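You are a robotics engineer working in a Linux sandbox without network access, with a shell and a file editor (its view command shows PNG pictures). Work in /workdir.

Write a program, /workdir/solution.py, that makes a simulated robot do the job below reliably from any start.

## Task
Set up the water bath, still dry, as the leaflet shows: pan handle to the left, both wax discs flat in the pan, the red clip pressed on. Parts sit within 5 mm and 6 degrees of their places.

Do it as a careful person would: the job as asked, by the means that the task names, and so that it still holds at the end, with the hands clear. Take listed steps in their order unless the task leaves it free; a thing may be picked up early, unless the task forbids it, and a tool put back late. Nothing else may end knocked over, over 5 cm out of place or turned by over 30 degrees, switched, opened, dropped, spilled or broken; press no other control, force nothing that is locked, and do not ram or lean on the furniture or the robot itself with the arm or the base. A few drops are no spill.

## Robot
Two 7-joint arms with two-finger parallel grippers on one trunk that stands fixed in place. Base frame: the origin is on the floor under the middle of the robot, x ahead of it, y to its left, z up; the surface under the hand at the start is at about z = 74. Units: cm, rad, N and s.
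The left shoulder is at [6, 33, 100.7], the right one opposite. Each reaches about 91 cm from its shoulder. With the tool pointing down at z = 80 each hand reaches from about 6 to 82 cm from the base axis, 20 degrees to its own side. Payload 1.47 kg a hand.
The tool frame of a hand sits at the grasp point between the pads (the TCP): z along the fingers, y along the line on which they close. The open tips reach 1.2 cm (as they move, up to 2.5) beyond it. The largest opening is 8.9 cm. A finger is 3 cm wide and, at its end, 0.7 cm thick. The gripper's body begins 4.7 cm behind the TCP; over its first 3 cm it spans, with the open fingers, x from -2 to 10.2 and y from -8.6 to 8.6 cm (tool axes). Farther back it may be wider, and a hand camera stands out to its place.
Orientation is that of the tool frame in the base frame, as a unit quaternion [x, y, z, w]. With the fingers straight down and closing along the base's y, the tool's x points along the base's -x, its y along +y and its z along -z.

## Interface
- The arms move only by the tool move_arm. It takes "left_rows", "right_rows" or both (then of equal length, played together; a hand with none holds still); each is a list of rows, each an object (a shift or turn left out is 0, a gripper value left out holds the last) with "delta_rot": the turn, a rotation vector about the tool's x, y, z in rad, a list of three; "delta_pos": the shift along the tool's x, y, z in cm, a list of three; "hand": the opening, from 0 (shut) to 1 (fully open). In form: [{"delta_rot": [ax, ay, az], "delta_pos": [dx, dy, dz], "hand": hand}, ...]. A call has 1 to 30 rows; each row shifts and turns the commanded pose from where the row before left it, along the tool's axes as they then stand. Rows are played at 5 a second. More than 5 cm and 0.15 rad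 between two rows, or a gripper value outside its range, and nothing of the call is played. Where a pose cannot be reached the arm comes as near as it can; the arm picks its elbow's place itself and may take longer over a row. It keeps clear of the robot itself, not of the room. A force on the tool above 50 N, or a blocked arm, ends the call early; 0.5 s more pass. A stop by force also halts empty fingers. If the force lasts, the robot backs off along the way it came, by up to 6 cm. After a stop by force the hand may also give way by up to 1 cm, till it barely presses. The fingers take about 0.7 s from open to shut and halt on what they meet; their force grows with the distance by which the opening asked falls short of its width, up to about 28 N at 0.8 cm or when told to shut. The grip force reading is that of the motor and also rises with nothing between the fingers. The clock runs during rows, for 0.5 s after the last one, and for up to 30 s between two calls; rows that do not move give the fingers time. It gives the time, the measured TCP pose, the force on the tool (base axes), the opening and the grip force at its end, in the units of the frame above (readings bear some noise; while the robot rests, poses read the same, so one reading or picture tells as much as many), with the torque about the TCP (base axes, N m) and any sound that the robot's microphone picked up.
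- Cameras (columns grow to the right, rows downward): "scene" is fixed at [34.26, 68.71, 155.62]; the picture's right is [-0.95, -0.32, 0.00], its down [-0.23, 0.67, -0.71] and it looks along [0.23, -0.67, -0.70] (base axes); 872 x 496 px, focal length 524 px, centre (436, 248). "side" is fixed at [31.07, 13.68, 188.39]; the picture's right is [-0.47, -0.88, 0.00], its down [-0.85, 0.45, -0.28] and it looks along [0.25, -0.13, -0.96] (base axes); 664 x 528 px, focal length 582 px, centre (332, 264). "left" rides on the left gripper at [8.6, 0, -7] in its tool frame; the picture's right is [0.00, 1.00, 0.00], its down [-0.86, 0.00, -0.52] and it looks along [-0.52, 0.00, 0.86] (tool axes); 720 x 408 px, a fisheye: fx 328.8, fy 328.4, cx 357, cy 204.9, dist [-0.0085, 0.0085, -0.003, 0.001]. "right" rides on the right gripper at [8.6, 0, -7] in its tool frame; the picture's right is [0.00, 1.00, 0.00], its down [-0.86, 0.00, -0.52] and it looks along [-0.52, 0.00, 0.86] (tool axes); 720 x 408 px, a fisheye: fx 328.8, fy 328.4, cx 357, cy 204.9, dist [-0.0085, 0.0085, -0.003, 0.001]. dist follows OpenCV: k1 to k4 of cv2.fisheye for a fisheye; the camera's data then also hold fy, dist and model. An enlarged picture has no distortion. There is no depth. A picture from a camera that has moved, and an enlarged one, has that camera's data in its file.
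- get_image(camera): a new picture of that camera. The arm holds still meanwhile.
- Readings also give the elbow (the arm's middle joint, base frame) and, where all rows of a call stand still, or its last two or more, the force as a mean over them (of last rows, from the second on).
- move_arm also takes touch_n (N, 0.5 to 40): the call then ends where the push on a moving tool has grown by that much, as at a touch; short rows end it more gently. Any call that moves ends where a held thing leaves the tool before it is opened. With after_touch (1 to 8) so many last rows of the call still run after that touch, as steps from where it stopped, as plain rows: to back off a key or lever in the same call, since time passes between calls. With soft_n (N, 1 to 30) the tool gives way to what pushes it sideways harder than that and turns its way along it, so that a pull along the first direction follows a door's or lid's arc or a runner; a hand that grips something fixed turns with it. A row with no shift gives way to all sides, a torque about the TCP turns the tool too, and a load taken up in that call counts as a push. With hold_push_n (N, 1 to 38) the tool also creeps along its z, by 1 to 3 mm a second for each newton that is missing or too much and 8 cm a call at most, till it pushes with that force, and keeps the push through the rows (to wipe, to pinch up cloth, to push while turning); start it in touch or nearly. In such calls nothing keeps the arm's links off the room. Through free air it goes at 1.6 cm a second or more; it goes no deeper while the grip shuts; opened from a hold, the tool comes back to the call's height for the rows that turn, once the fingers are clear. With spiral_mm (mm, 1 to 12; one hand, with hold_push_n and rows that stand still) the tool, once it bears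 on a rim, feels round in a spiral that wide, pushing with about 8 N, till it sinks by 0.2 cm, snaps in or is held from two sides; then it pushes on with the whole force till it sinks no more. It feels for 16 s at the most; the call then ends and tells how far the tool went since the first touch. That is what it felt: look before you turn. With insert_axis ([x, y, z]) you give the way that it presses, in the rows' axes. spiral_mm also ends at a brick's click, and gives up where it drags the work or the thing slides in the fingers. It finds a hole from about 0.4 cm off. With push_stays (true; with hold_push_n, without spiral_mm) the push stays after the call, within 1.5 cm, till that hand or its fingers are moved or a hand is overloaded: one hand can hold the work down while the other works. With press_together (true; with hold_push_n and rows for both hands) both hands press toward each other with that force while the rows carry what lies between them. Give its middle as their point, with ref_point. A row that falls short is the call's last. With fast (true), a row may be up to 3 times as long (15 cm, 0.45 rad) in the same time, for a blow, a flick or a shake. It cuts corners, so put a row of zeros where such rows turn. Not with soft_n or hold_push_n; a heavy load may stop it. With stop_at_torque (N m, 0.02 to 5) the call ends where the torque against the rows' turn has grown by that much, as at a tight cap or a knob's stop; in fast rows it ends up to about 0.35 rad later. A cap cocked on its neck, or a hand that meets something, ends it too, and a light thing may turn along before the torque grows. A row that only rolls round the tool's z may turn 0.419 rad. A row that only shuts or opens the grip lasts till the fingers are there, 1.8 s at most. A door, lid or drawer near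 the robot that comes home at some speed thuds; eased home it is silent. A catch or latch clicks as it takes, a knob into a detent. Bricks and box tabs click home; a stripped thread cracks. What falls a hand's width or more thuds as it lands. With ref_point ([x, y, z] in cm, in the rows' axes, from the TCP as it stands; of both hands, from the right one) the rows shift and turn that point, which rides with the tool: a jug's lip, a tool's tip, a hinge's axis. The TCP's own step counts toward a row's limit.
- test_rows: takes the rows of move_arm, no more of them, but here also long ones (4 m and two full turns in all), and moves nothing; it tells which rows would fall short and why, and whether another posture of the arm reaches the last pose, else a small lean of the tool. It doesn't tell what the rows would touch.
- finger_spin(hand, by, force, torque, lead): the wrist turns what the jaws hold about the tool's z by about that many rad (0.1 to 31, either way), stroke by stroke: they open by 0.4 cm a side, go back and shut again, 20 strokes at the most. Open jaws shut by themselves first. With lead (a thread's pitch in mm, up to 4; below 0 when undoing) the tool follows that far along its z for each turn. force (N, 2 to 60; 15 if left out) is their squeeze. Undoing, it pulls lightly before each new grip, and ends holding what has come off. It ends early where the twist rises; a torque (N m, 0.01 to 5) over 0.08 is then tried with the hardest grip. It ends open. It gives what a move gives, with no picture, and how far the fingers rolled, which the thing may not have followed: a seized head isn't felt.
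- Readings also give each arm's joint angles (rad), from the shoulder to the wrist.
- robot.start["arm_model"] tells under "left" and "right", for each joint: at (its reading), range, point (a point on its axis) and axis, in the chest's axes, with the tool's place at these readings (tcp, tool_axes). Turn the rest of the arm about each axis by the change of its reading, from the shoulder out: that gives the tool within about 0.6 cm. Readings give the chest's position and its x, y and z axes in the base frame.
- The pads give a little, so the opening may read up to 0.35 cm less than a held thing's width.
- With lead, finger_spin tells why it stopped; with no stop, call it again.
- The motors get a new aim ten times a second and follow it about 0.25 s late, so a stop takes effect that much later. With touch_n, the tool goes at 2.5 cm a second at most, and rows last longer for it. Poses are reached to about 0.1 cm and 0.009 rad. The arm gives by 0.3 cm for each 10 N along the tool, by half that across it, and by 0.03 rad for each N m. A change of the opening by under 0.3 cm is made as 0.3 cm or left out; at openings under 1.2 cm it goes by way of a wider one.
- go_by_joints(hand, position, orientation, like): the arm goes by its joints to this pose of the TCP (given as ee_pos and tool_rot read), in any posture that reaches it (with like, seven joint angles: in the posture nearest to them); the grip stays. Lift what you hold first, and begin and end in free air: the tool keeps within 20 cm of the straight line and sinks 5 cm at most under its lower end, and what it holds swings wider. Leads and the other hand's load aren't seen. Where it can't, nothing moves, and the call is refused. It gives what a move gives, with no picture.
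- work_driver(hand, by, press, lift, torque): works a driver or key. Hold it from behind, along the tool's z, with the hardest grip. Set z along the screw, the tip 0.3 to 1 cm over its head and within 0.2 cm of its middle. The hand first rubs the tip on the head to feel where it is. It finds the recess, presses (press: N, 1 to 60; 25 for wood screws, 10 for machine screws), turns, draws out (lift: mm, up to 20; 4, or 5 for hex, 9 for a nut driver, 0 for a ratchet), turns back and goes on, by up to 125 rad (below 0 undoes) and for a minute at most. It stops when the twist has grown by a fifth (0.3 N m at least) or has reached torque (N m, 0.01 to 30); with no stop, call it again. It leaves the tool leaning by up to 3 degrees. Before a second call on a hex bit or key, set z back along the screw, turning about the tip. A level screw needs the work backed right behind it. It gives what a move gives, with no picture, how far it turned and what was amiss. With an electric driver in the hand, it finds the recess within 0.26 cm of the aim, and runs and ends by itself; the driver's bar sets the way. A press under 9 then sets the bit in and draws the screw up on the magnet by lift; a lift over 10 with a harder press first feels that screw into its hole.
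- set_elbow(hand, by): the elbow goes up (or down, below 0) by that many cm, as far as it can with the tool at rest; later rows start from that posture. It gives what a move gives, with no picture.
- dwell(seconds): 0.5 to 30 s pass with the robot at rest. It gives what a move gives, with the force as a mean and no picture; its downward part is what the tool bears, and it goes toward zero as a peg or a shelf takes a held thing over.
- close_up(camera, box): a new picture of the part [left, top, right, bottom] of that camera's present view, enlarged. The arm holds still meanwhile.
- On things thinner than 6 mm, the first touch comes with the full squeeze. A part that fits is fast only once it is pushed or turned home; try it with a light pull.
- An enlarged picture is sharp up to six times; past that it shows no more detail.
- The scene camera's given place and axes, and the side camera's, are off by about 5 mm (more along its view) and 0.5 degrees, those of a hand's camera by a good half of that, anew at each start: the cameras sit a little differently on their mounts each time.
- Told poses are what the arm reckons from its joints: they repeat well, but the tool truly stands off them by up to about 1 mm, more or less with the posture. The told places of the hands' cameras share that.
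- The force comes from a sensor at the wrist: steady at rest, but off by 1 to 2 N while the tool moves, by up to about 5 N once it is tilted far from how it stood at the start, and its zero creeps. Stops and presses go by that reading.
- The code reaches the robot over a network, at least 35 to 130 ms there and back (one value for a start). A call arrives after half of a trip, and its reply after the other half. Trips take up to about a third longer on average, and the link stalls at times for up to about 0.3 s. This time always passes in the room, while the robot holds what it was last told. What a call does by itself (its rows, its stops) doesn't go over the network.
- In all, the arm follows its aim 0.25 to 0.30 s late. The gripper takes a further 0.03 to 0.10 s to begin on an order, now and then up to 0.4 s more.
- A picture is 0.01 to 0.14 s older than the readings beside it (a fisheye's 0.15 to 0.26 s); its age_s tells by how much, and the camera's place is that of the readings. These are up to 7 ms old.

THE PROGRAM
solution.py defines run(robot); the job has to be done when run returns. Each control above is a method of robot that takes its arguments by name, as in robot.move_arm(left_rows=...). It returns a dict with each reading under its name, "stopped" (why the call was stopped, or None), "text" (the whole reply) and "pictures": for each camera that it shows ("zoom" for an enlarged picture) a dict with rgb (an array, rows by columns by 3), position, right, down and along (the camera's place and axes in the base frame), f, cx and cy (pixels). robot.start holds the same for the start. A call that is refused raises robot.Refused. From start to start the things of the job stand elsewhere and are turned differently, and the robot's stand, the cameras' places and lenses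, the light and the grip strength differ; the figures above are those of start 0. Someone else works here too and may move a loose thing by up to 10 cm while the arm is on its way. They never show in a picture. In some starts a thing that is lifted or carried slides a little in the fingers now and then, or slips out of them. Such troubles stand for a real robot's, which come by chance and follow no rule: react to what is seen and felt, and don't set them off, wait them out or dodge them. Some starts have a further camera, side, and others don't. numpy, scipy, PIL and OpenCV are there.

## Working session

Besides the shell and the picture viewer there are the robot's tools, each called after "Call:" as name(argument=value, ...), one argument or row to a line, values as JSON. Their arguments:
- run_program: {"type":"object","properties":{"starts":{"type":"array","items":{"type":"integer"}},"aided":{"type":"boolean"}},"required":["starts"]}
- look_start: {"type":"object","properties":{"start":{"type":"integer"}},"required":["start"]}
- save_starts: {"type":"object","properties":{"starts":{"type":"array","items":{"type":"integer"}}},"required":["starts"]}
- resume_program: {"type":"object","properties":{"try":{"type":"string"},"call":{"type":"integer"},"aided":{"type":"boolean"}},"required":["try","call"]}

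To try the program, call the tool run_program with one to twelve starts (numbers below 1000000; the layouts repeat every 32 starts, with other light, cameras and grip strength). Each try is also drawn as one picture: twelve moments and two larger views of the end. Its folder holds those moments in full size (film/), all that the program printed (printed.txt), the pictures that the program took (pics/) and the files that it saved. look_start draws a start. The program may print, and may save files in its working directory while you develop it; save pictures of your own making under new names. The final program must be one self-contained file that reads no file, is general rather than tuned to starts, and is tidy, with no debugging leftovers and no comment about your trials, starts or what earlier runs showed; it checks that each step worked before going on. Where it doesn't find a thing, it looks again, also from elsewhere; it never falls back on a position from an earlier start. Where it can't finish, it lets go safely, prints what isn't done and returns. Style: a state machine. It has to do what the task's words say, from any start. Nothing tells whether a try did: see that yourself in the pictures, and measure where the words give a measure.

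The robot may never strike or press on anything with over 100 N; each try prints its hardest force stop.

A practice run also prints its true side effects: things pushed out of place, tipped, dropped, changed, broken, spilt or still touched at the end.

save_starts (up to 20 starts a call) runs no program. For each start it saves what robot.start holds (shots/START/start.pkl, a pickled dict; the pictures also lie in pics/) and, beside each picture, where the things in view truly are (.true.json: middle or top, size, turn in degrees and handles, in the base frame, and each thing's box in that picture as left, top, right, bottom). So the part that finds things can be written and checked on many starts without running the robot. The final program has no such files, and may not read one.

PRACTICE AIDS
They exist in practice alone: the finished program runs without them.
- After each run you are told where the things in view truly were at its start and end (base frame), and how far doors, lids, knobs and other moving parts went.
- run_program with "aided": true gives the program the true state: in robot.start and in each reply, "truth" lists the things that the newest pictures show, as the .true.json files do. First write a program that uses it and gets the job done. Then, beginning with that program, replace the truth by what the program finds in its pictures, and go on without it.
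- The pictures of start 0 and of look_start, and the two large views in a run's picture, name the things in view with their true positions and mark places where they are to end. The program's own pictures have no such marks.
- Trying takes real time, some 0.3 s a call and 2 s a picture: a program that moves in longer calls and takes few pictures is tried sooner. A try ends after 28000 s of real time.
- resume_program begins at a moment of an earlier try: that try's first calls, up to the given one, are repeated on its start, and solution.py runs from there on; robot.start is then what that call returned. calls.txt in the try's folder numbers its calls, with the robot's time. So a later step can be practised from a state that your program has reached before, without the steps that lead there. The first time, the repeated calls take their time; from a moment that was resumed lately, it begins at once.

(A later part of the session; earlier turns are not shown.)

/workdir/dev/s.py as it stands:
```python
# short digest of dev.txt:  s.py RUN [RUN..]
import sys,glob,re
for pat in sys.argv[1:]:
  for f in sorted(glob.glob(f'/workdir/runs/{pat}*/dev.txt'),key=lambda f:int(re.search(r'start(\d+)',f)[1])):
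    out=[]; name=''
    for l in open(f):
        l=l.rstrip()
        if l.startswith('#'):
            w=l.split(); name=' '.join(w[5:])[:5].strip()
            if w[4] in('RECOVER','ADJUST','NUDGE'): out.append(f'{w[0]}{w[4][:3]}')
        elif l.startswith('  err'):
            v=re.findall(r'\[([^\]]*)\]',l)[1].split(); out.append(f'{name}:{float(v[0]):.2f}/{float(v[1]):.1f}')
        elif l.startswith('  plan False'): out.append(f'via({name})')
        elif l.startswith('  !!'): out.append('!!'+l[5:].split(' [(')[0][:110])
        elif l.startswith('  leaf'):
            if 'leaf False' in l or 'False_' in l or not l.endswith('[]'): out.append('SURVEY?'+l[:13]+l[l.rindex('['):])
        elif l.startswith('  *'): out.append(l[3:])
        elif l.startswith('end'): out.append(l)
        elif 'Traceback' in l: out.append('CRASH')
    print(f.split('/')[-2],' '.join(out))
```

```bash
cd /workdir; python3 dev/s.py 046 | sed -E 's/(!!Trouble\(.the pan cannot be grasped where it lies.\) #[0-9]+REC )+/[pan x n] /' | cut -c1-520; awk '/PLAN trivet/{p=1} p' runs/046_start128/dev.txt | grep -v "CHOOSE\|REVIEW" | sed -E 's/ \[[0-9. ]+\] [0-9]+ d/ d/; s/ spread.*//; s/ +/ /g; s/ w[0-9]+ cpu[0-9]+//' | cut -c1-170 | head -90
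```

```text
046_start104 via(clip) via(therm) pot:0.15/0.1 trive:0.13/0.0 colla:0.10/0.1 pan:0.24/0.5 lower:0.13/0.0 upper:0.41/0.0 #301NUD upper:0.20/0.0 clip:0.06/2.8 therm:0.11/0.0  FINAL pot:0.15/0.1 tri:0.09/0.0 col:0.11/0.0 pan:0.26/0.5 low:0.12/0.0 upp:0.17/0.0 cli:0.00/0.0 the:0.07/0.0 end #486 t896 w920
046_start105 via(lower) via(therm) pot:0.14/0.2 trive:0.12/0.3 colla:0.22/0.3 #194ADJ pan:0.09/1.5 lower:0.09/0.0 upper:0.42/0.0 #324NUD upper:0.44/0.0 #337NUD upper:0.25/0.0 #350NUD upper:0.26/0.0 clip:0.26/3.8 therm:0.09/0.0  FINAL pot:0.25/0.2 tri:0.10/0.3 col:0.08/0.5 pan:0.17/0.4 low:0.11/0.0 upp:0.25/0.0 cli:0.00/0.0 the:0.06/0.0 end #548 t1021 w1138
046_start106 pot:0.08/0.3 trive:0.15/0.2 colla:0.11/0.2 pan:0.05/0.3 lower:0.12/0.0 !!Lost('the fingers met something on their way to the upper wax disc') #239REC upper:0.12/0.0 clip:0.14/1.2 therm:0.07/0.0  FINAL pot:0.07/0.3 tri:0.16/0.2 col:0.11/0.0 pan:0.09/0.6 low:0.13/0.0 upp:0.14/0.0 cli:0.00/0.0 the:0.05/0.0 end #484 t877 w898
046_start107 via(upper) via(clip) via(therm) pot:0.01/0.5 trive:0.08/0.2 colla:0.10/0.0 pan:0.15/0.2 lower:0.09/0.0 upper:0.68/0.0 #330NUD upper:0.05/0.0 clip:0.17/0.3 therm:0.02/0.0  FINAL pot:0.10/0.5 tri:0.08/0.2 col:0.12/0.1 pan:0.09/1.2 low:0.08/0.0 upp:0.17/0.0 cli:0.00/0.0 the:0.08/0.0 end #507 t943 w968
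046_start108 via(upper) pot:0.15/0.1 trive:0.10/0.3 colla:0.21/0.4 pan:0.18/0.6 lower:0.13/0.0 upper:0.26/0.0 #285NUD #285NUD #285NUD clip:0.09/0.8 via(therm) therm:0.17/1.6  FINAL pot:0.19/0.1 tri:0.12/0.3 col:0.28/0.4 pan:0.18/0.1 low:0.11/0.0 upp:0.13/0.0 cli:0.00/0.0 the:0.10/1.4 end #483 t928 w968
046_start109 via(upper) !!Lost('the fingers missed the upper wax disc') #55REC via(therm) pot:0.20/0.5 trive:0.12/0.1 !!Lost('the pot is not where it was') #205REC colla:0.20/0.0 pan:0.11/0.2 lower:0.13/0.0 upper:0.10/0.0 clip:0.28/2.2 therm:0.23/1.0  FINAL pot:0.21/0.5 tri:0.10/0.0 col:0.19/0.1 pan:0.10/0.0 low:0.14/0.0 upp:0.15/0.0 cli:0.00/0.0 the:0.06/1.2 end #578 t1037 w1023
046_start110 via(lower) !!Trouble('the left arm stopped in row 5 (left hand): the held thing left the tool; the commanded pose is now th #56REC via(lower) via(clip) pot:0.33/1.7 #163ADJ #186ADJ trive:0.13/0.2 !!Lost('the pot is not where it was') #272REC colla:0.24/0.6 pan:0.26/0.1 #356ADJ #386ADJ !!Lost('the collar is not where it was') #409REC colla:0.18/0.6 lower:0.43/6.1 !!Lost('the upper wax disc is not where it was') #499REC upper:0.38/0.0 #578ADJ #614NUD upper:0.54/0.0 #628NUD upper:0.41/0.0 #642NUD #642NUD 
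046_start111 via(lower) via(therm) !!Lost('the fingers met something on their way to the thermometer') #76REC via(therm) pot:0.10/0.0 trive:0.13/0.2 colla:0.04/0.1 pan:0.15/0.4 lower:0.11/0.0 upper:0.20/0.0 !!Trouble('the clip catches on its way down') #454REC clip:0.07/1.4 therm:0.09/0.9  FINAL pot:0.14/0.0 tri:0.15/0.2 col:0.02/0.3 pan:0.13/0.5 low:0.09/0.0 upp:0.21/0.0 cli:0.00/0.0 the:0.07/0.9 end #670 t1220 w1271
046_start112 via(therm) pot:0.07/0.7 trive:0.11/0.2 colla:0.05/0.2 pan:0.10/0.2 lower:0.18/0.0 upper:0.53/0.0 #283NUD upper:0.38/0.0 #297NUD upper:0.24/0.0 clip:0.25/1.4 therm:0.25/0.0  FINAL pot:0.22/0.7 tri:0.21/0.2 col:0.10/0.1 pan:0.22/2.3 low:0.19/0.0 upp:0.32/0.0 cli:0.00/0.0 the:0.10/0.0 end #477 t906 w950
046_start128 via(clip) !!Lost('the pot is not where it was') #69REC pot:0.09/0.2 trive:0.11/0.2 colla:0.17/0.2 pan:0.07/1.1 lower:0.18/0.0 !!Lost('the fingers met something on their way to the upper wax disc') #288REC [pan x n]  FINAL pot:0.16/0.2 tri:0.06/0.2 col:0.34/0.6 pan:NO low:1.34/10.7 upp:NO cli:NO the:NO end #888 t2052 w2042
046_start129 via(upper) via(clip) via(therm) pot:0.16/1.0 trive:0.12/0.1 colla:0.23/0.3 #231ADJ #253ADJ pan:0.13/0.1 lower:0.09/0.0 upper:0.72/0.0 #380NUD upper:0.03/0.0 clip:0.13/3.4 therm:0.07/0.0  FINAL pot:0.31/1.0 tri:0.29/0.1 col:0.19/0.1 pan:0.10/0.1 low:0.08/0.0 upp:0.10/0.0 cli:0.00/0.0 the:0.07/0.0 end #576 t1092 w1130
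046_start130 via(therm) pot:0.08/0.2 trive:0.08/0.2 colla:0.15/0.5 pan:0.17/0.3 lower:0.27/0.0 upper:0.20/0.0 #288NUD upper:0.05/0.0 clip:0.13/3.0 therm:0.13/0.0  FINAL pot:0.42/0.2 tri:0.19/0.2 col:0.22/0.5 pan:0.13/0.2 low:0.11/0.0 upp:0.09/0.0 cli:0.00/0.0 the:0.05/0.0 end #486 t863 w894
#134 t260 PLAN trivet
 plan True 0.7 l w7.58 g8.9 c0.1 sl8 at[50.53 27.97 77.45] cam-87 -> l w7.58 g8.3 c0.4 sl8 at[62.37 -6.61 83.97] cam-30
#134 t260 PICK trivet
 #137 glance trivet 0.82 d [0.02 0.03 0. 0. 0. 0.03] at [50.6 27.26 75.38] tilt 0.0 hd 93.4
 #144 measure_grip trivet 0.81 d [ 0.01 -0. 0.03 -0.05 0.03 0.06] at [50.48 27.85 79.84] tilt 0.1 hd 93.5
#144 t276 CARRY trivet
 #147 measure_grip trivet 0.74 d [-0. 0. 0. -0. 0. -0.21] at [62.87 -7.08 89.08] tilt 0.2 hd 149.1
 #149 glance pot 0.88 d [-0.02 -0.02 -0. -0. -0. -0. ] at [63. -7. 81.13] tilt 0.0 hd 89.8
#150 t285 PLACE trivet
 #154 measure_grip trivet 0.82 d [-0. 0. 0.01 -0.01 -0.19 0.06] at [62.98 -7.04 82.82] tilt 0.2 hd 150.2
#157 t306 CHECK trivet
 #165 inspect trivet 0.76 d [-0.04 -0.07 0.03 0.13 -0.26 -0.09] at [62.91 -7.03 81.63] tilt 0.0 hd 149.7
 err [ 0.04 -0.1 0.03] [0.11 0.21]
#165 t319 CHECK collar
 #174 inspect collar 0.87 d [0. 0.01 0.07 0. 0. 0.07] at [ 71.02 -41.3 75.36] tilt 0.0 hd 102.7
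#174 t339 PLAN collar
 plan True 0.0 r w3.49 g5.1 c0.0 sl0 at[ 69.73 -35.6 78. ] cam13 -> r w3.49 g4.2 c0.0 sl0 at[63.02 -1.14 89.1 ] cam-0
#174 t339 PICK collar
 #177 glance collar 0.85 d [-0. 0.03 -0. 0. -0. -0.06] at [ 71.01 -41.28 75.36] tilt 0.0 hd 102.7
 #184 measure_grip collar 0.84 d [-0.1 -0.05 -0. -0.34 0.03 -0.56] at [ 70.9 -41.38 79.82] tilt 0.3 hd 102.1
#184 t355 CARRY collar
 #187 measure_grip collar 0.83 d [ 0.01 -0. 0. -0.05 -0.02 0.02] at [62.98 -7.04 89.07] tilt 0.3 hd 89.7
 #189 glance pot 0.66 d [-0.09 -0.05 0. 0. -0. -0. ] at [62.91 -7.05 81.13] tilt 0.0 hd 89.8
#190 t363 PLACE collar
 #193 measure_grip collar 0.83 d [-0.01 0.01 -0.01 0.08 0.04 -0.15] at [63.02 -7.07 87.38] tilt 0.5 hd 90.0
 #194 move_arm stop: stopped in row 12 (right hand): touch [] [-0.1 0.1 0.4]
#197 t375 CHECK collar
 #203 inspect collar 0.88 d [-0.06 -0.08 -0.03 0.03 -0.05 0.03] at [62.83 -7.12 86.43] tilt 0.0 hd 89.7
 err [ 0.1 -0.14 -0.03] [0.17 0.23]
#203 t384 CHECK pan
 #209 inspect pan 0.76 d [ 0.2 -0.28 0.63 -4.05 -0.53 1.38] at [ 54.24 -46.38 77.38] tilt 33.0 hd -83.6
#209 t397 PLAN pan
 plan True 0.7 r w0.6 g2.2 c0.5 sl29 at[ 56.19 -44.74 86.25] cam32 -> r w0.6 g1.3 c0.1 sl4 at[ 65.02 -10.71 91.36] cam30
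#209 t397 PICK pan
 #212 glance pan 0.76 d [-0.04 -0.09 0. 0. 0. -0.01] at [ 54.2 -46.47 77.38] tilt 33.0 hd -83.6
 #219 measure_grip pan 0.79 d [-0.09 -0.09 -0.08 0.18 -1.29 2.36] at [ 54.17 -42.98 83.89] tilt 32.6 hd -80.7
#219 t416 CARRY pan
 #222 measure_grip pan 0.79 d [-0.01 -0.01 0. 0.01 -0.02 0.1 ] at [62.83 -7.06 89.51] tilt 0.0 hd -90.0
 #224 glance collar 0.86 d [ 0. 0.02 0. 0. 0. -0. ] at [62.83 -7.11 86.43] tilt 0.0 hd 89.7
#225 t424 PLACE pan
 #229 measure_grip pan 0.79 d [-0.01 0.01 -0. -0.02 0.12 0.05] at [62.86 -7.12 84.02] tilt 0.1 hd -90.0
 #230 move_arm stop: stopped in row 11 (right hand): touch [] [ 0.4 -0.2 0.5]
#233 t443 CHECK pan
 #239 inspect pan 0.79 d [-0.04 -0.04 0.03 0.04 -0.09 -0.77] at [62.9 -7.07 83.16] tilt 0.0 hd -91.2
 err [ 0.02 -0.03 0.03] [0.07 1.05]
#239 t455 CHECK lower wax disc
 #246 inspect lower wax disc 0.79 d [ 0.12 0.02 0.15 -0. -0. -0. ] at [49.24 10.51 75.44] tilt 0.0 hd 0.0
#246 t473 PLAN lower wax disc
 plan True 0.2 r w5.18 g6.8 c0.0 sl0 at[49.24 10.51 78.03] cam90 -> r w5.18 g5.9 c0.2 sl0 at[62.96 -7.03 93.46] cam44
#246 t473 PICK lower wax disc
 #250 glance lower wax disc 0.71 d [-0.1 -0.07 -0. 0. 0. 0. ] at [49.14 10.44 75.44] tilt 0.0 hd 0.0
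 #257 measure_grip lower wax disc 0.81 d [ 0.03 0.01 -0.17 0.17 -1.02 0. ] at [49.09 10.38 79.82] tilt 0.6 hd 0.1
#257 t496 CARRY lower wax disc
 #260 measure_grip lower wax disc 0.75 d [-0. -0. 0. -0.03 0.09 0. ] at [62.94 -7.2 93.82] tilt 0.2 hd -45.6
 #262 glance pan 0.82 d [-0.02 -0.01 0. 0. 0. 0. ] at [62.88 -7.08 83.16] tilt 0.0 hd -91.2
#263 t504 PLACE lower wax disc
#266 t512 CHECK lower wax disc
 #272 inspect lower wax disc 0.9 d [-0.06 0.04 -0.02 0.09 -0.2 0. ] at [62.8 -6.94 83.5 ] tilt 0.0 hd -45.6
 err [-0.1 -0.15 -0.02] [0.18 0. ]
#272 t523 CHECK upper wax disc
 #281 inspect upper wax disc 0.83 d [ 0.08 0.08 0.1 -0. -0. -0. ] at [62.21 10.42 75.38] tilt 0.0 hd 90.0
#281 t544 PLAN upper wax disc
 plan True 0.8 l w5.18 g6.8 c0.1 sl8 at[62.3 10.64 78.15] cam-112 -> l w5.18 g5.9 c0.6 sl8 at[62.76 -6.89 93.63] cam-38
#281 t544 PICK upper wax disc
 #285 glance upper wax disc 0.83 d [-0.02 0. -0. -0. 0. -0. ] at [62.19 10.43 75.38] tilt 0.0 hd 90.0
 #287 move_arm stop: stopped in row 30 (left hand): touch [] [0.5 0.6 0.9]
 !! Lost('the fingers met something on their way to the upper wax disc') [(array([ 0.01, 0.51, 0.43, 1.42, -0.07, 1.25, -1.55]), array([62.28, 10.64, 96.15]))]
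#288 t563 RECOVER upper wax disc
#289 t565 SURVEY upper wax disc
 leaf True cal [(np.True_, array([-0.28, 0.03, 0.5 , -0.16, -0.13, -0.03])), (np.True_, array([-0.52, -0.17, 0.37, 0.06, -0.29, 0.15]))] []
 #315 inspect collar 0.85 d [-0.02 -0.22 0.02 -0. -0. -0.45] at [62.81 -7.33 86.45] tilt 0.0 hd 89.2
 #321 inspect pan 0.8 d [ -0.11 -1.24 0.66 -10.54 0.62 0.56] at [62.77 -8.32 83.82] tilt 10.6 hd -90.6
 #327 inspect lower wax disc 0.85 d [ -0.09 -1.19 0.77 -11.79 0.78 -0. ] at [62.71 -8.13 84.26] tilt 11.8 hd -45.0
#327 t630 CHECK pan
 #334 inspect pan 0.79 d [-0.01 -0.01 -0.01 0.03 0.12 -0.03] at [62.75 -8.33 83.81] tilt 10.5 hd -90.6
#334 t644 PLAN pan
#334 t644 CLEAR pan
#334 t644 SHOVE pan
 !! Trouble('the pan cannot be grasped where it lies') [(array([ 0.34, 0.56, 0.41, 1.04, -0.21, 1.58, -1.93]), array([ 57.3 , 0.57, 105.84]))]
#334 t644 RECOVER pan
#335 t667 SURVEY pan
 leaf True cal [(np.True_, array([-0.28, 0.03, 0.5 , -0.16, -0.13, -0.03])), (np.True_, array([-0.52, -0.17, 0.37, 0.06, -0.29, 0.15]))] []
 #363 inspect collar 0.88 d [ 0.1 0.07 0.03 -0. -0. -0.1 ] at [62.91 -7.25 86.48] tilt 0.0 hd 89.1
 #370 inspect lower wax disc 0.88 d [ 0.1 0.13 -0.01 1.18 -0.61 0.11] at [62.81 -7.99 84.25] tilt 10.6 hd -45.0
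#370 t748 CHECK pan
 #377 inspect pan 0.76 d [-0.06 -0.03 -0. -0.3 0.43 -0.12] at [62.78 -8.22 83.83] tilt 10.7 hd -90.8
#377 t765 PLAN pan
#377 t765 CLEAR pan
#377 t765 SHOVE pan
 !! Trouble('the pan cannot be grasped where it lies') [(array([ 0.71, 0.56, -0.34, 1.04, 0.18, 1.57, 2.51]), array([ 59.7 , 3.1 , 105.89]))]
```

```bash
cd /workdir; ls; wc -l src/*.py; ls runs | tail -15
```

```text
dev
pics
runs
shots
solution.py
src
start0
tmp
    19 src/00_head.py
   300 src/10_geometry.py
   115 src/20_shapes.py
   186 src/30_edges.py
   248 src/40_search.py
   227 src/50_arm.py
   283 src/60_parts.py
   362 src/70_planner.py
   398 src/80_skills.py
   319 src/90_job.py
  2457 total
045_start97
045_start98
045_start99
046_start104
046_start105
046_start106
046_start107
046_start108
046_start109
046_start110
046_start111
046_start112
046_start128
046_start129
046_start130
```

```bash
cd /workdir; cat src/00_head.py src/50_arm.py
```

```text
"""Set up the water bath as its leaflet shows it.

The parts are found by fitting edge models to close-ups of the hand cameras.  Grasps and
places are chosen against a collision and reach model, and a state machine puts the parts
on in the leaflet's order, checking each one.  Units: cm, N, rad.
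"""
import heapq
import itertools
from contextlib import suppress
from dataclasses import dataclass, field, replace
from enum import Enum, auto
from functools import cached_property, lru_cache

import cv2
import numpy as np
from scipy import ndimage
from scipy.spatial import ConvexHull
from scipy.spatial.transform import Rotation


# ---------------------------------------------------------------------------------------------
# Arms
# ---------------------------------------------------------------------------------------------

MOUNT_SHIFTS = list(itertools.product((-0.5, 0, 0.5), (-0.5, 0, 0.5), (-0.9, 0, 0.9)))
FINGER_BLUR = (0.3, 0.2, 0.1, 0.05, 0.03, 0.02, 0.015)


class Trouble(Exception):
    """A step did not go as planned."""


def tool_down(yaw, lean=0.0):
    """Fingers down and the camera on the side `yaw`, then leant so that they point that way."""
    return turn(yaw * EZ) @ turn(-lean * EY) @ np.diag([1.0, -1, -1])


def camera_over(eye, R):
    """The tool pose with the axes R whose camera is at a point."""
    return pose(eye - R @ CAMERA_MOUNT[:3, 3], R)


class Chain:
    """An arm's joints, to tell beforehand what it can reach.  All works on stacks of poses."""

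    SPARE, LEAST_ELBOW_BEND, MOST_FOREARM_ROLL, LEAST_WRIST_BEND = 0.22, 0.78, 2.0, 0.25

    def __init__(self, model, chest, tool):
        self.rest, self.tool = np.array(model["at"]), tool
        self.points = apply(chest, model["point"])
        self.axes = unit(model["axis"]) @ chest[:3, :3].T
        self.low, self.high = np.transpose(np.add(model["range"], [self.SPARE, -self.SPARE]))
        self.low[3:6] = self.LEAST_ELBOW_BEND, -self.MOST_FOREARM_ROLL, self.LEAST_WRIST_BEND
        self.high[4] = self.MOST_FOREARM_ROLL

    def forward(self, joints):
        """Tool poses, and the joints' axes and points."""
        R, p = np.tile(np.eye(3), (len(joints), 1, 1)), np.zeros((len(joints), 3))
        axes, points = [], []
        for axis, point, angle in zip(self.axes, self.points, (joints - self.rest).T):
            axes.append(R @ axis)
            points.append(R @ point + p)
            R = R @ turn(np.outer(angle, axis))
            p = points[-1] - R @ point
        moved = np.tile(np.eye(4), (len(joints), 1, 1))
        moved[:, :3, :3], moved[:, :3, 3] = R, p
        return moved @ self.tool, np.stack(axes, axis=1), np.stack(points, axis=1)

    def solve(self, targets, seed=None, slack=0.2):
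        """Joint angles for tool poses, and which of the poses are in easy reach."""
        targets = np.asarray(targets)
        joints = self._guess(targets) if seed is None else np.array(seed, float)
        for _ in range(18):
            tools, axes, points = self.forward(joints)
            twist = rotvec(targets[:, :3, :3] @ tools[:, :3, :3].transpose(0, 2, 1))
            miss = np.hstack([targets[:, :3, 3] - tools[:, :3, 3], 25 * twist])
            rates = np.concatenate([np.cross(axes, tools[:, None, :3, 3] - points), 25 * axes], 2)
            ease = -joints * [0, 0, 0.3, 0, 0.05, 0, 0]
            rest = miss - np.einsum("nj,njk->nk", ease, rates)
            pull = np.linalg.solve(rates.transpose(0, 2, 1) @ rates + np.eye(6), rest[..., None])
            step = ease + (rates @ pull)[..., 0]
            joints += step / np.maximum(1, np.abs(step).max(axis=1, keepdims=True) / 0.5)
            joints[:, :6] = np.clip(joints[:, :6], self.low[:6], self.high[:6])
        if seed is None:
            joints[:, 6] = wrap(joints[:, 6])
        return joints, (np.linalg.norm(miss, axis=1) < slack) & (np.abs(joints[:, 6]) < self.high[6] + slack / 10)

    def _guess(self, targets):
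        wrist = targets[:, :3, 3] - 25 * targets[:, :3, 2] - self.points[0]
        joints = np.tile([0, 0.2, 0, 1.8, 0, 1.2, 0], (len(targets), 1)).astype(float)
        joints[:, 0] = np.arctan2(wrist[:, 1], wrist[:, 0]) * self.axes[0, 2]
        tools, axes, _ = self.forward(joints)
        twist = rotvec(targets[:, :3, :3] @ tools[:, :3, :3].transpose(0, 2, 1))
        joints[:, 6] = np.sum(twist * axes[:, 6], axis=1)
        return joints

    def strain(self, joints):
        """A cost for postures near the limits of reach, or with the upper arm leaning back."""
        excess = [0.05 - joints[:, 1], 1.15 - joints[:, 3], np.abs(joints[:, 4]) - 0.9,
                  0.6 - joints[:, 5], np.abs(joints[:, 6]) - 2.3]
        return np.array([2, 3, 0.5, 2, 2]) @ np.maximum(excess, 0)


class Arm:
    """One arm with its readings and its camera."""

    def __init__(self, robot, side):
        self.robot, self.side, self.reading = robot, side, robot.start
        chest = pose(robot.start["chest position"], np.transpose(robot.start["chest axes"]))
        self.chain = Chain(robot.start["arm_model"][side], chest, self.tool)
        self.outward = np.sign(self.chain.points[0, 1])
        self.aim = self.seen_tool = self.tool
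        self.lens = robot.start["pictures"][side]
        self.camera_error, self.calibrated = np.eye(4), False
        self.heard = ""
        self.parking = pose((56, 50 * self.outward, 111), tool_down(0))

    def read(self, name):
        return np.array(self.reading[f"{self.side}_{name}"], float)

    @property
    def tool(self):
        return pose(self.read("ee_pos"), Rotation.from_quat(self.read("tool_rot")).as_matrix())

    @property
    def gap(self):
        return float(self.read("finger_gap"))

    @property
    def joints(self):
        return self.read("joint angles")

    @property
    def push(self):
        """The force with which the tool bears down."""
        return self.read("contact_force")[2]

    def rows_to(self, targets, step, turn_step):
        """Rows that lead the commanded pose through the targets, with the pose after each.  The robot
        takes shifts in whole tenths of a millimetre, so each row makes up for the rounding of the last."""
        rows, poses, last = [], [], self.aim
        for target in targets:
            distance, angle = separation(last, target)
            count, first = int(max(distance / step, angle / turn_step)) + 1, last
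            for k in range(1, count + 1):
                change = inverse(last) @ blend(first, target, k / count)
                shift, twist = change[:3, 3].round(2), rotvec(change[:3, :3]).round(4)
                last = last @ pose(shift, turn(twist))
                rows.append({"delta_pos": shift.tolist(), "delta_rot": twist.tolist()})
                poses.append(last)
        return rows, poses

    def play(self, rows, **options):
        self.reading = self.robot.move_arm(**{self.side + "_rows": rows}, **options)
        self.heard += str(self.reading.get("heard") or "")
        return self.reading["stopped"]

    def move(self, targets, step=3.5, turn_step=0.13, gap=None, **options):
        """Go through the target poses; the fingers narrow to `gap` first, or widen to it last.
        Returns why the arm stopped early, or None."""
        rows, poses = self.rows_to(targets, step, turn_step)
        if gap is not None:
            rows[0 if gap < self.gap else -1]["hand"] = float(np.clip(gap / FULL_GAP, 0, 1))
        for first in range(0, len(rows), 30):
            stopped = self.play(rows[first:first + 30], **options)
            self.aim = self.tool if stopped else poses[first:first + 30][-1]
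            if stopped:
                return stopped
        return None

    def follow(self, path, **options):
        """Go through poses in free air, and make sure of having arrived."""
        stopped = self.move(path, **options)
        if stopped:
            raise Trouble(f"the {self.side} arm {stopped}")
        miss = separation(self.tool, path[-1])[0]
        if miss > 0.25:
            self.aim = self.tool
        if miss > 1.0:
            raise Trouble(f"the {self.side} arm fell short")

    def set_gap(self, gap):
        self.play([{"hand": float(np.clip(gap / FULL_GAP, 0, 1))}])

    def squeeze(self, width):
        """Shut the fingers firmly on a thing of some width.  Returns whether anything holds them apart."""
        asked = max(width - 1.0, 0.0)
        self.set_gap(asked)
        return self.gap - asked > min(0.3, width / 2)

    def rest(self, seconds=0.5):
        """Stand still, and go on from where the tool has truly come to."""
        self.reading = self.robot.dwell(seconds=seconds)
        self.aim = self.tool

    @property
    def swivel(self):
        """How far the elbow has wandered from standing upright."""
        return abs(self.joints[2])

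    def raise_elbow(self):
        self.reading = self.robot.set_elbow(hand=self.side, by=15)
        self.aim = self.tool

    def go_by_joints(self, target):
        joints = self.chain.solve([target])[0][0]
        self.reading = self.robot.go_by_joints(
            hand=self.side, position=target[:3, 3].tolist(),
            orientation=Rotation.from_matrix(target[:3, :3]).as_quat().tolist(),
            like=joints.tolist())
        self.aim = target

    def look(self, points=None):
        """A close-up of some points of the base frame, or of the middle of the camera's view."""
        self.rest()
        size = np.array(self.lens["rgb"].shape[1::-1])
        middle, half = size / 2, size[1] / 2
        if points is not None:
            local = apply(inverse(self.tool @ CAMERA_MOUNT), points)
            spread = self.lens["f"] * angle_between(local, EZ)[:, None] * unit(local[:, :2])
            pixels = np.clip(spread + [self.lens["cx"], self.lens["cy"]], 0, size)
            half = np.clip(np.ptp(pixels, axis=0).max() / 2 + 10, 40, half)
            middle = np.clip((pixels.min(axis=0) + pixels.max(axis=0)) / 2, half, size - half)
        corners = np.concatenate([middle - half, middle + half])
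        picture = self.robot.close_up(camera=self.side, box=[int(c) for c in corners])["pictures"]["zoom"]
        axes = np.transpose([picture[name] for name in ("right", "down", "along")])
        told = pose(picture["position"], Rotation.from_matrix(axes).as_matrix())
        self.seen_tool = told @ inverse(CAMERA_MOUNT)
        return View(picture, told @ self.camera_error, [(fingers_shape(self.gap), self.seen_tool)])

    def calibrate(self):
        """Find how the camera truly sits on its mount from where it sees the fingers."""
        errors = []
        for gap in (6.5, 3.0):
            self.set_gap(gap)
            view = self.look(apply(self.tool, box_corners(both(1.6), both(gap / 2 + 1.6), (-2.5, finger_reach(gap)))))
            fingers, tool = view.covers.pop()
            starts = [shifted(tool, view.camera[:3, :3] @ shift) for shift in MOUNT_SHIFTS]
            fit = max((fit_shape(fingers, start, [view], blur=FINGER_BLUR, hold=ON_MOUNT) for start in starts),
                      key=lambda fit: fit.score)
            if fit.score > 0.5:
                errors.append(inverse(view.camera) @ tool @ inverse(fit.pose) @ view.camera)
        self.calibrated = len(errors) == 2 and separation(*errors)[0] < 0.12
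        if errors:
            self.camera_error = self.camera_error @ blend(errors[0], errors[-1], 0.5)
```

```bash
cd /workdir; cat src/60_parts.py
```

```text
# ---------------------------------------------------------------------------------------------
# The parts, their grasps and their places
# ---------------------------------------------------------------------------------------------

@dataclass(eq=False)
class Grasp:
    """The TCP's pose in a part's frame, the width between the pads, how poor a hold it is, and
    whether it serves to seat the part or only to move it about."""
    tool: np.ndarray
    width: float
    cost: float = 0.0
    seats: bool = True


def pinches(point, across, down, width, bite, leans, spins=(0,), cost=0.0, slide=1.0, seats=True):
    """Grasps that close along `across` on a point, with the pads' lowest corner `bite` past it.
    They lean about the closing line, slide towards that corner, and spin about the part's z."""
    grasps = []
    for spin, lean, y in itertools.product(spins, leans, (across, -across)):
        z = turn(lean * DEG * across) @ down
        x = np.cross(y, z)
        dip = x @ down
        aside = np.clip(3 * dip, -slide, slide)
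        depth = (bite - (PAD_CORNER - abs(aside)) * abs(dip)) / (z @ down)
        tool = pose(point - aside * x + (depth - finger_reach(width)) * z, np.column_stack([x, y, z]))
        grasps.append(Grasp(pose(R=turn(spin * EZ)) @ tool, width, cost + abs(lean) / 50, seats))
    return grasps


def touches(point, leans):
    """Poses of the shut fingertips, with their face or their lowest corner just over a point."""
    grasps = []
    for yaw, lean in itertools.product(yaws(12), leans):
        R = tool_down(yaw, lean * DEG)
        tip = (-np.sign(lean) * (PAD_CORNER - 0.1), 0, finger_reach(0))
        grasps.append(Grasp(pose(point + 0.5 * EZ - R @ tip, R), 0, abs(lean) / 10))
    return grasps


def either_way(*leans):
    return [0] + [sign * lean for lean in leans for sign in both(1)]


def either_side(point, across, down, width, bite, leans, cost=1.0, slide=0.0):
    """Grasps that only move a thing about, and their mirror images in y where those differ."""
    return [grasp for mirror in ((1, 1, 1), (1, -1, 1))[:1 + bool(down[1])]
            for grasp in pinches(np.multiply(point, mirror), across, unit(down) * mirror, width, bite, leans,
                                 cost=cost, slide=slide, seats=False)]


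POT_GRASPS = pinches((6.94, 0, 4.8), EX, -EZ, 0.44, 1.5, either_way(15, 30), yaws(24), slide=0)
TRIVET_GRASPS = (pinches((0.6, 0, 1.0), EY, -EZ, 7.58, 0.75, either_way(8, 16, 30), yaws(3), slide=0)
                 + pinches((2.92, 0, 1.0), EX, -EZ, 1.73, 0.75, either_way(10), cost=0.5, slide=0,
                           spins=[(gap + off) * DEG for gap in (60, 180, 300) for off in either_way(10, 20)])
                 + pinches((5.6, 0, 1.0), EY, -EZ, 0.54, 0.75, either_way(15, 30, 45), yaws(3), 1.5, slide=0))
COLLAR_GRASPS = pinches((5.85, 0, 0.9), EX, -EZ, 3.49, 0.65, either_way(8, 16), yaws(24), slide=0)
PAN_GRASPS = (pinches((4.13, 0, 7.2), unit(EX - 0.078 * EZ), unit(-EZ - 0.078 * EX), 0.6, 1.4,
                      either_way(15, 30, 45), yaws(24)[2:-1], slide=0)
              + pinches((-7.8, 0, 7.8), EY, -EZ, 1.74, 1.3, either_way(15, 30, 45), cost=1.5, slide=0)
              + either_side((-7.8, 0, 7.82), EZ, EY, 1.37, 1.2, either_way(15, 30))
              + either_side((TAB_X, 1.0, 10.1), EX, (0, 1, -0.45), 0.3, 0, either_way(10)))
DISC_GRASPS = (pinches((0, 0, 1.1), EX, -EZ, 5.18, 0.7, either_way(4, 8), yaws(8, np.pi), slide=0)
               + pinches((0, 0, 1.1), EX, -EZ, 5.18, 0.8, either_way(16, 30, 45)[1:], yaws(8, np.pi), seats=False)
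               + pinches((0, 0, 0.8), EZ, -EX, 1.6, 0.5, [0], yaws(12), 1.0, seats=False))
CLIP_GRASPS = (pinches((SLOT_X, 0, 1.5), EY, -EZ, 2.36, 0.9, either_way(10, 20, 30, 45, 60))
               + pinches((0, 0, 1.6), EX, -EZ, 3.28, 0.9, either_way(10, 20, 30, 45, 60), cost=1.5)
               + pinches((SLOT_X, 0, 1.5), EY, -EZ, 2.36, 0.2, either_way(30), cost=2.0, slide=0, seats=False)
               + [grasp for point, across, down, width in (
                   ((0.45, 0, 1.2), EY, (1, 0, -1), 2.36), ((0.45, 0, 1.0), EY, (1, 0, 1), 2.36),
                   ((0, 0, 1.2), EX, (0, 1, -1), 3.28))
                  for grasp in either_side(point, across, down, width, 0, [0])]
               + [grasp for point, across, down, width in (
                   ((0, 0, 1.6), EX, EY, 3.28), ((SLOT_X, 0, 1.1), EZ, EY, 2.2),
                   ((0, 0, 1.2), EX, EZ, 3.28), ((SLOT_X, 0, 1.1), EY, EZ, 2.36),
                   ((0.6, 0, 1.1), EY, EX, 2.36), ((0.6, 0, 1.1), EZ, EX, 2.2))
                  for grasp in either_side(point, across, down, width, 0.65, either_way(15, 30, 45, 60), slide=0.7)
                  + either_side(point, across, down, width, -0.1, [0], 2.0)]
               + [grasp for point, across, down, width in (
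                   ((-1.45, 0, 1.6), EY, -EZ, 1.6), ((-1.45, 0, 1.6), EY, EZ, 1.6), ((-0.9, 0, 1.6), EY, EX, 1.6),
                   ((-1.45, 0, 1.6), EZ, EY, 1.2), ((-0.9, 0, 1.6), EZ, EX, 1.2),
                   ((SLOT_X, 0, 0.6), EX, EZ, 1.38), ((SLOT_X, 0, -0.7), EX, EY, 1.38))
                  for grasp in either_side(point, across, down, width, 0.1, [0], 2.5)])
DIAL_GRASPS = pinches((0, 0, 0.6), EY, -EX, 3.78, 1.3, (0, -15, -25, -35, -45, -55), yaws(24), slide=0.6)
THERMOMETER_GRASPS = ([grasp for grasp in DIAL_GRASPS if grasp.tool[2, 0] < 1e-6]
                      + [grasp for z, bite, cost in ((-3.0, 1.1, 1.5), (-3.0, 0.6, 2.0), (-5.5, 0.6, 2.5))
                         for grasp in pinches((0, 0, z), EY, -EX, 0.34, bite, either_way(20, 45),
                                              yaws(24), cost, 0, seats=False)]
                      + pinches((0, 0, 0.5), EZ, -EX, 1.4, -0.65, [0], yaws(24), 3.0, seats=False))
CLIP_TOUCHES = touches((SLOT_X, 0, CLIP_TOP), either_way(12, 24))
DISC_TOUCHES = touches((0, 0, 1.6), either_way(12, 24))
LOOSE_TOUCHES = touches(np.zeros(3), either_way(15, 30, 45, 60))

ANY_SPIN = yaws(24)
CLOSE_BLUR = (0.4, 0.25, 0.15, 0.08, 0.05, 0.03)


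@dataclass(eq=False)
class Part:
    """A thing of the job.  Its seat lies at `offset` from its `base`, and `spins` are the turns
    about its axis that leave it as it is.  A part that `follows` is fitted to its base.

    On its way down it is clear of the rest `hover` above its seat, has `play` to the sides, which
    the camera may misjudge by `doubt`, and can no longer miss from `guided` above its seat.  It is
    let go at one of the heights `falls`, and is in its seat within a `leeway` of distance, height
    and tilt.  If it has tumbled, it may be righted by way of `halfway`.
    At first it may be on one of its `stands`; `misses` are poses at which it was sought in vain."""
    name: str
    looks: Looks
    grasps: list = ()
    spins: tuple = (0.0,)
    base: "Part" = None
    offset: tuple = (0, 0, 0)
    follows: bool = False
    hover: float = 0.0
    play: tuple = (0.15, 0.15)
    doubt: tuple = (0.15, 0.15)
    guided: float = 0.45
    falls: tuple = (0.0,)
    leeway: tuple = (1.8, 0.4, 4 * DEG)
    halfway: tuple = ()
    stands: list = ()
    misses: list = field(default_factory=list)
    pose: np.ndarray = None
    placed: bool = False
    picks: int = 0
    adjustments: int = 0

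    @property
    def shape(self):
        return self.looks.shape

    def outline(self, scale):
        return apply(self.pose, self.shape.centre + scale * (self.shape.outline - self.shape.centre))

    @property
    def top(self):
        """The point over its middle that is as high as the part."""
        return np.append(apply(self.pose, self.shape.centre)[:2], self.outline(1)[:, 2].max())

    @property
    def foot(self):
        return self.top - np.ptp(self.outline(1)[:, 2]) * EZ

    def alike(self, T):
        return [T @ pose(R=turn(spin * EZ)) for spin in self.spins]

    def nearest_alike(self, T, other):
        return min(self.alike(T), key=lambda same: separation(same, other)[1])

    def errors(self, place):
        """By what distance and angle the part misses a place."""
        distance, angle = separation(self.pose, self.nearest_alike(place, self.pose))
        if self.spins is ANY_SPIN:
            angle = angle_between(self.pose[:3, 2], place[:3, 2])
        elif len(self.spins) == 1:
            distance = max(distance, np.linalg.norm(apply(self.pose, self.shape.centre) - apply(place, self.shape.centre)))
        return distance, angle

    def rests_on(self, other):
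        return self.placed and self.base is not None and (self.base is other or self.base.rests_on(other))

    def fit(self, starts, views, others, hold=None):
        """The best fit to some views, searching narrowly and widely from each of some poses.
        The first is the likeliest, and a spin that does not show stays as it is there."""
        def worth(fit):
            distance, angle = separation(fit.pose, starts[0])
            return fit.score * fit.count ** 0.25 * (1 - 0.03 * distance - 0.3 * angle)

        fits = [fit_shape(self.shape, start, views, others, CLOSE_BLUR[widest:], hold)
                for start in starts for widest in (3, 2, 0)]
        if self.spins is ANY_SPIN:
            R = starts[0][:3, :3]
            for fit in fits:
                fit.pose = pose(fit.pose[:3, 3], turn_onto(R[:, 2], fit.pose[:3, 2]) @ R)
        return max(fits, key=worth)

    def settled(self, fit, views, others):
        """A fit, set level if the views bear that out as well."""
        if tilt(fit.pose) < 12 * DEG:
            level = self.fit([levelled(fit.pose, self.shape.centre)], views, others, LEVEL)
            if level.score > fit.score - 0.04 or self.base is None:
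                return level
        return fit


class Scene:
    """What is known to stand where.  The parts are in the leaflet's order."""

    def __init__(self):
        self.warmer = Part("warmer", WARMER_LOOKS, placed=True)
        self.pot = Part("pot", POT_LOOKS, POT_GRASPS, yaws(2), self.warmer, (0, 0, PLATE_TOP), hover=2.0)
        self.trivet = Part("trivet", TRIVET_LOOKS, TRIVET_GRASPS, yaws(3), self.pot, (0, 0, 0.47),
                           hover=7.3, falls=(0, 0.3, 0.6, 1.2))
        self.collar = Part("collar", COLLAR_LOOKS, COLLAR_GRASPS, yaws(2), self.pot, (0, 0, 5.33), hover=2.5)
        self.pan = Part("pan", PAN_LOOKS, PAN_GRASPS, (0,), self.collar, (0, 0, -3.3), hover=6.2,
                        play=(0.25, 0.25), doubt=(0.25, 0.25))
        self.discs = [Part(f"{name} wax disc", DISC_LOOKS, DISC_GRASPS, ANY_SPIN, self.pan, (0, 0, z),
                           hover=3.0, falls=np.array([7.7, 8.2]) - z, leeway=(1.8, 0.8, 20 * DEG))
                      for name, z in (("lower", 0.35), ("upper", 1.95))]
        self.clip = Part("clip", CLIP_LOOKS, CLIP_GRASPS, (0,), self.pan, (TAB_X - SLOT_X, 0, 8.65),
                         follows=True, hover=3.2, play=(0.025, 0.15), doubt=(0.1, 0.15), guided=1.1,
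                         leeway=(0.5, 0.4, 9 * DEG), halfway=CLIP_ON_END, stands=ON_PEG)
        self.thermometer = Part("thermometer", THERMOMETER_LOOKS, THERMOMETER_GRASPS, ANY_SPIN, self.clip,
                                (EYE_X, 0, CLIP_TOP + 1.0), follows=True, hover=8.0, play=(0.12, 0.12),
                                doubt=(0.12, 0.12), guided=4.0, leeway=(0.9, 0.4, 9 * DEG), stands=IN_BLOCK)
        self.parts = [self.pot, self.trivet, self.collar, self.pan, *self.discs, self.clip, self.thermometer]
        self.covers = {self.pot: self.collar, self.trivet: self.collar, self.discs[0]: self.discs[1],
                       self.clip: self.thermometer}
        self.leaflet = None

    @property
    def board_level(self):
        return 0.0 if self.warmer.pose is None else self.warmer.pose[2, 3]

    @property
    def table_level(self):
        return self.board_level - BOARD_THICKNESS

    def ground(self):
        return [(shape, self.warmer.pose) for shape in (BOARD, TABLE) if self.warmer.pose is not None]

    def fixtures(self):
        if self.warmer.pose is None:
            return []
        return [(shape, self.warmer.pose) for shape in (BLOCK, PEG)] + [self.leaflet] * bool(self.leaflet)

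    def things(self, without=None):
        """All that stands on the ground, as (shape, pose) pairs."""
        return self.fixtures() + [(part.shape, part.pose) for part in [self.warmer] + self.parts
                                  if part is not without and part.pose is not None]

    def let_fall(self, part):
        """Take a part that has left the fingers to lie on whatever was under it."""
        under = self.things(part) + self.ground()
        while part.pose[2, 3] > self.table_level and clearance(part.shape, part.pose, under, 1) > 0.5:
            part.pose = shifted(part.pose, -0.5 * EZ)

    def neighbours(self, part):
        """The loose parts that lie close to one."""
        return [other for other in self.parts if not (other is part or other.placed or other.pose is None)
                and clearance(part.shape, part.pose, [(other.shape, other.pose)], 2.5) < 2.5]

    def before(self, part):
        return self.parts[:self.parts.index(part)]

    def after(self, part):
        return self.parts[self.parts.index(part) + 1:]

    def things_at_turn(self, part):
        """What will stand around when all parts before this one are in their places."""
        return (self.fixtures()
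                + [(p.shape, p.pose if p.placed else self.seat(p)) for p in [self.warmer] + self.before(part)]
                + [(p.shape, p.pose) for p in self.after(part) if p.pose is not None])

    def in_turn(self, part):
        return all(earlier.placed for earlier in self.before(part))

    def in_sight(self):
        """The parts of the bath that no other covers."""
        return [part for part in self.parts if part.placed and not (part in self.covers and self.covers[part].placed)]

    def seat(self, part, share=0.5):
        """Where a part belongs.  Unless it follows its base, it is lined up a `share` of the way
        from that to the warmer."""
        base = part.base.pose if part.base.placed else self.seat(part.base)
        if not part.follows:
            axis = shifted(self.warmer.pose, (base[2, 3] - self.board_level) * EZ)
            base = blend(levelled(part.base.nearest_alike(base, axis), np.zeros(3)), axis, share)
        return base @ pose(part.offset)

    def seated(self, part):
        """Whether a part lies in its seat, if perhaps a little shifted or turned."""
        seat = self.seat(part)
        distance, angle = part.errors(seat)
        most_distance, most_height, most_tilt = part.leeway
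        return (distance < most_distance and angle < 25 * DEG
                and abs(part.pose[2, 3] - seat[2, 3]) < most_height and tilt(part.pose) < most_tilt)

    def within(self, part, most_distance, most_angle):
        """Whether a part is well lined up with both its base and the warmer."""
        return np.all(np.less([part.errors(self.seat(part, share)) for share in (0, 1)], (most_distance, most_angle)))
```

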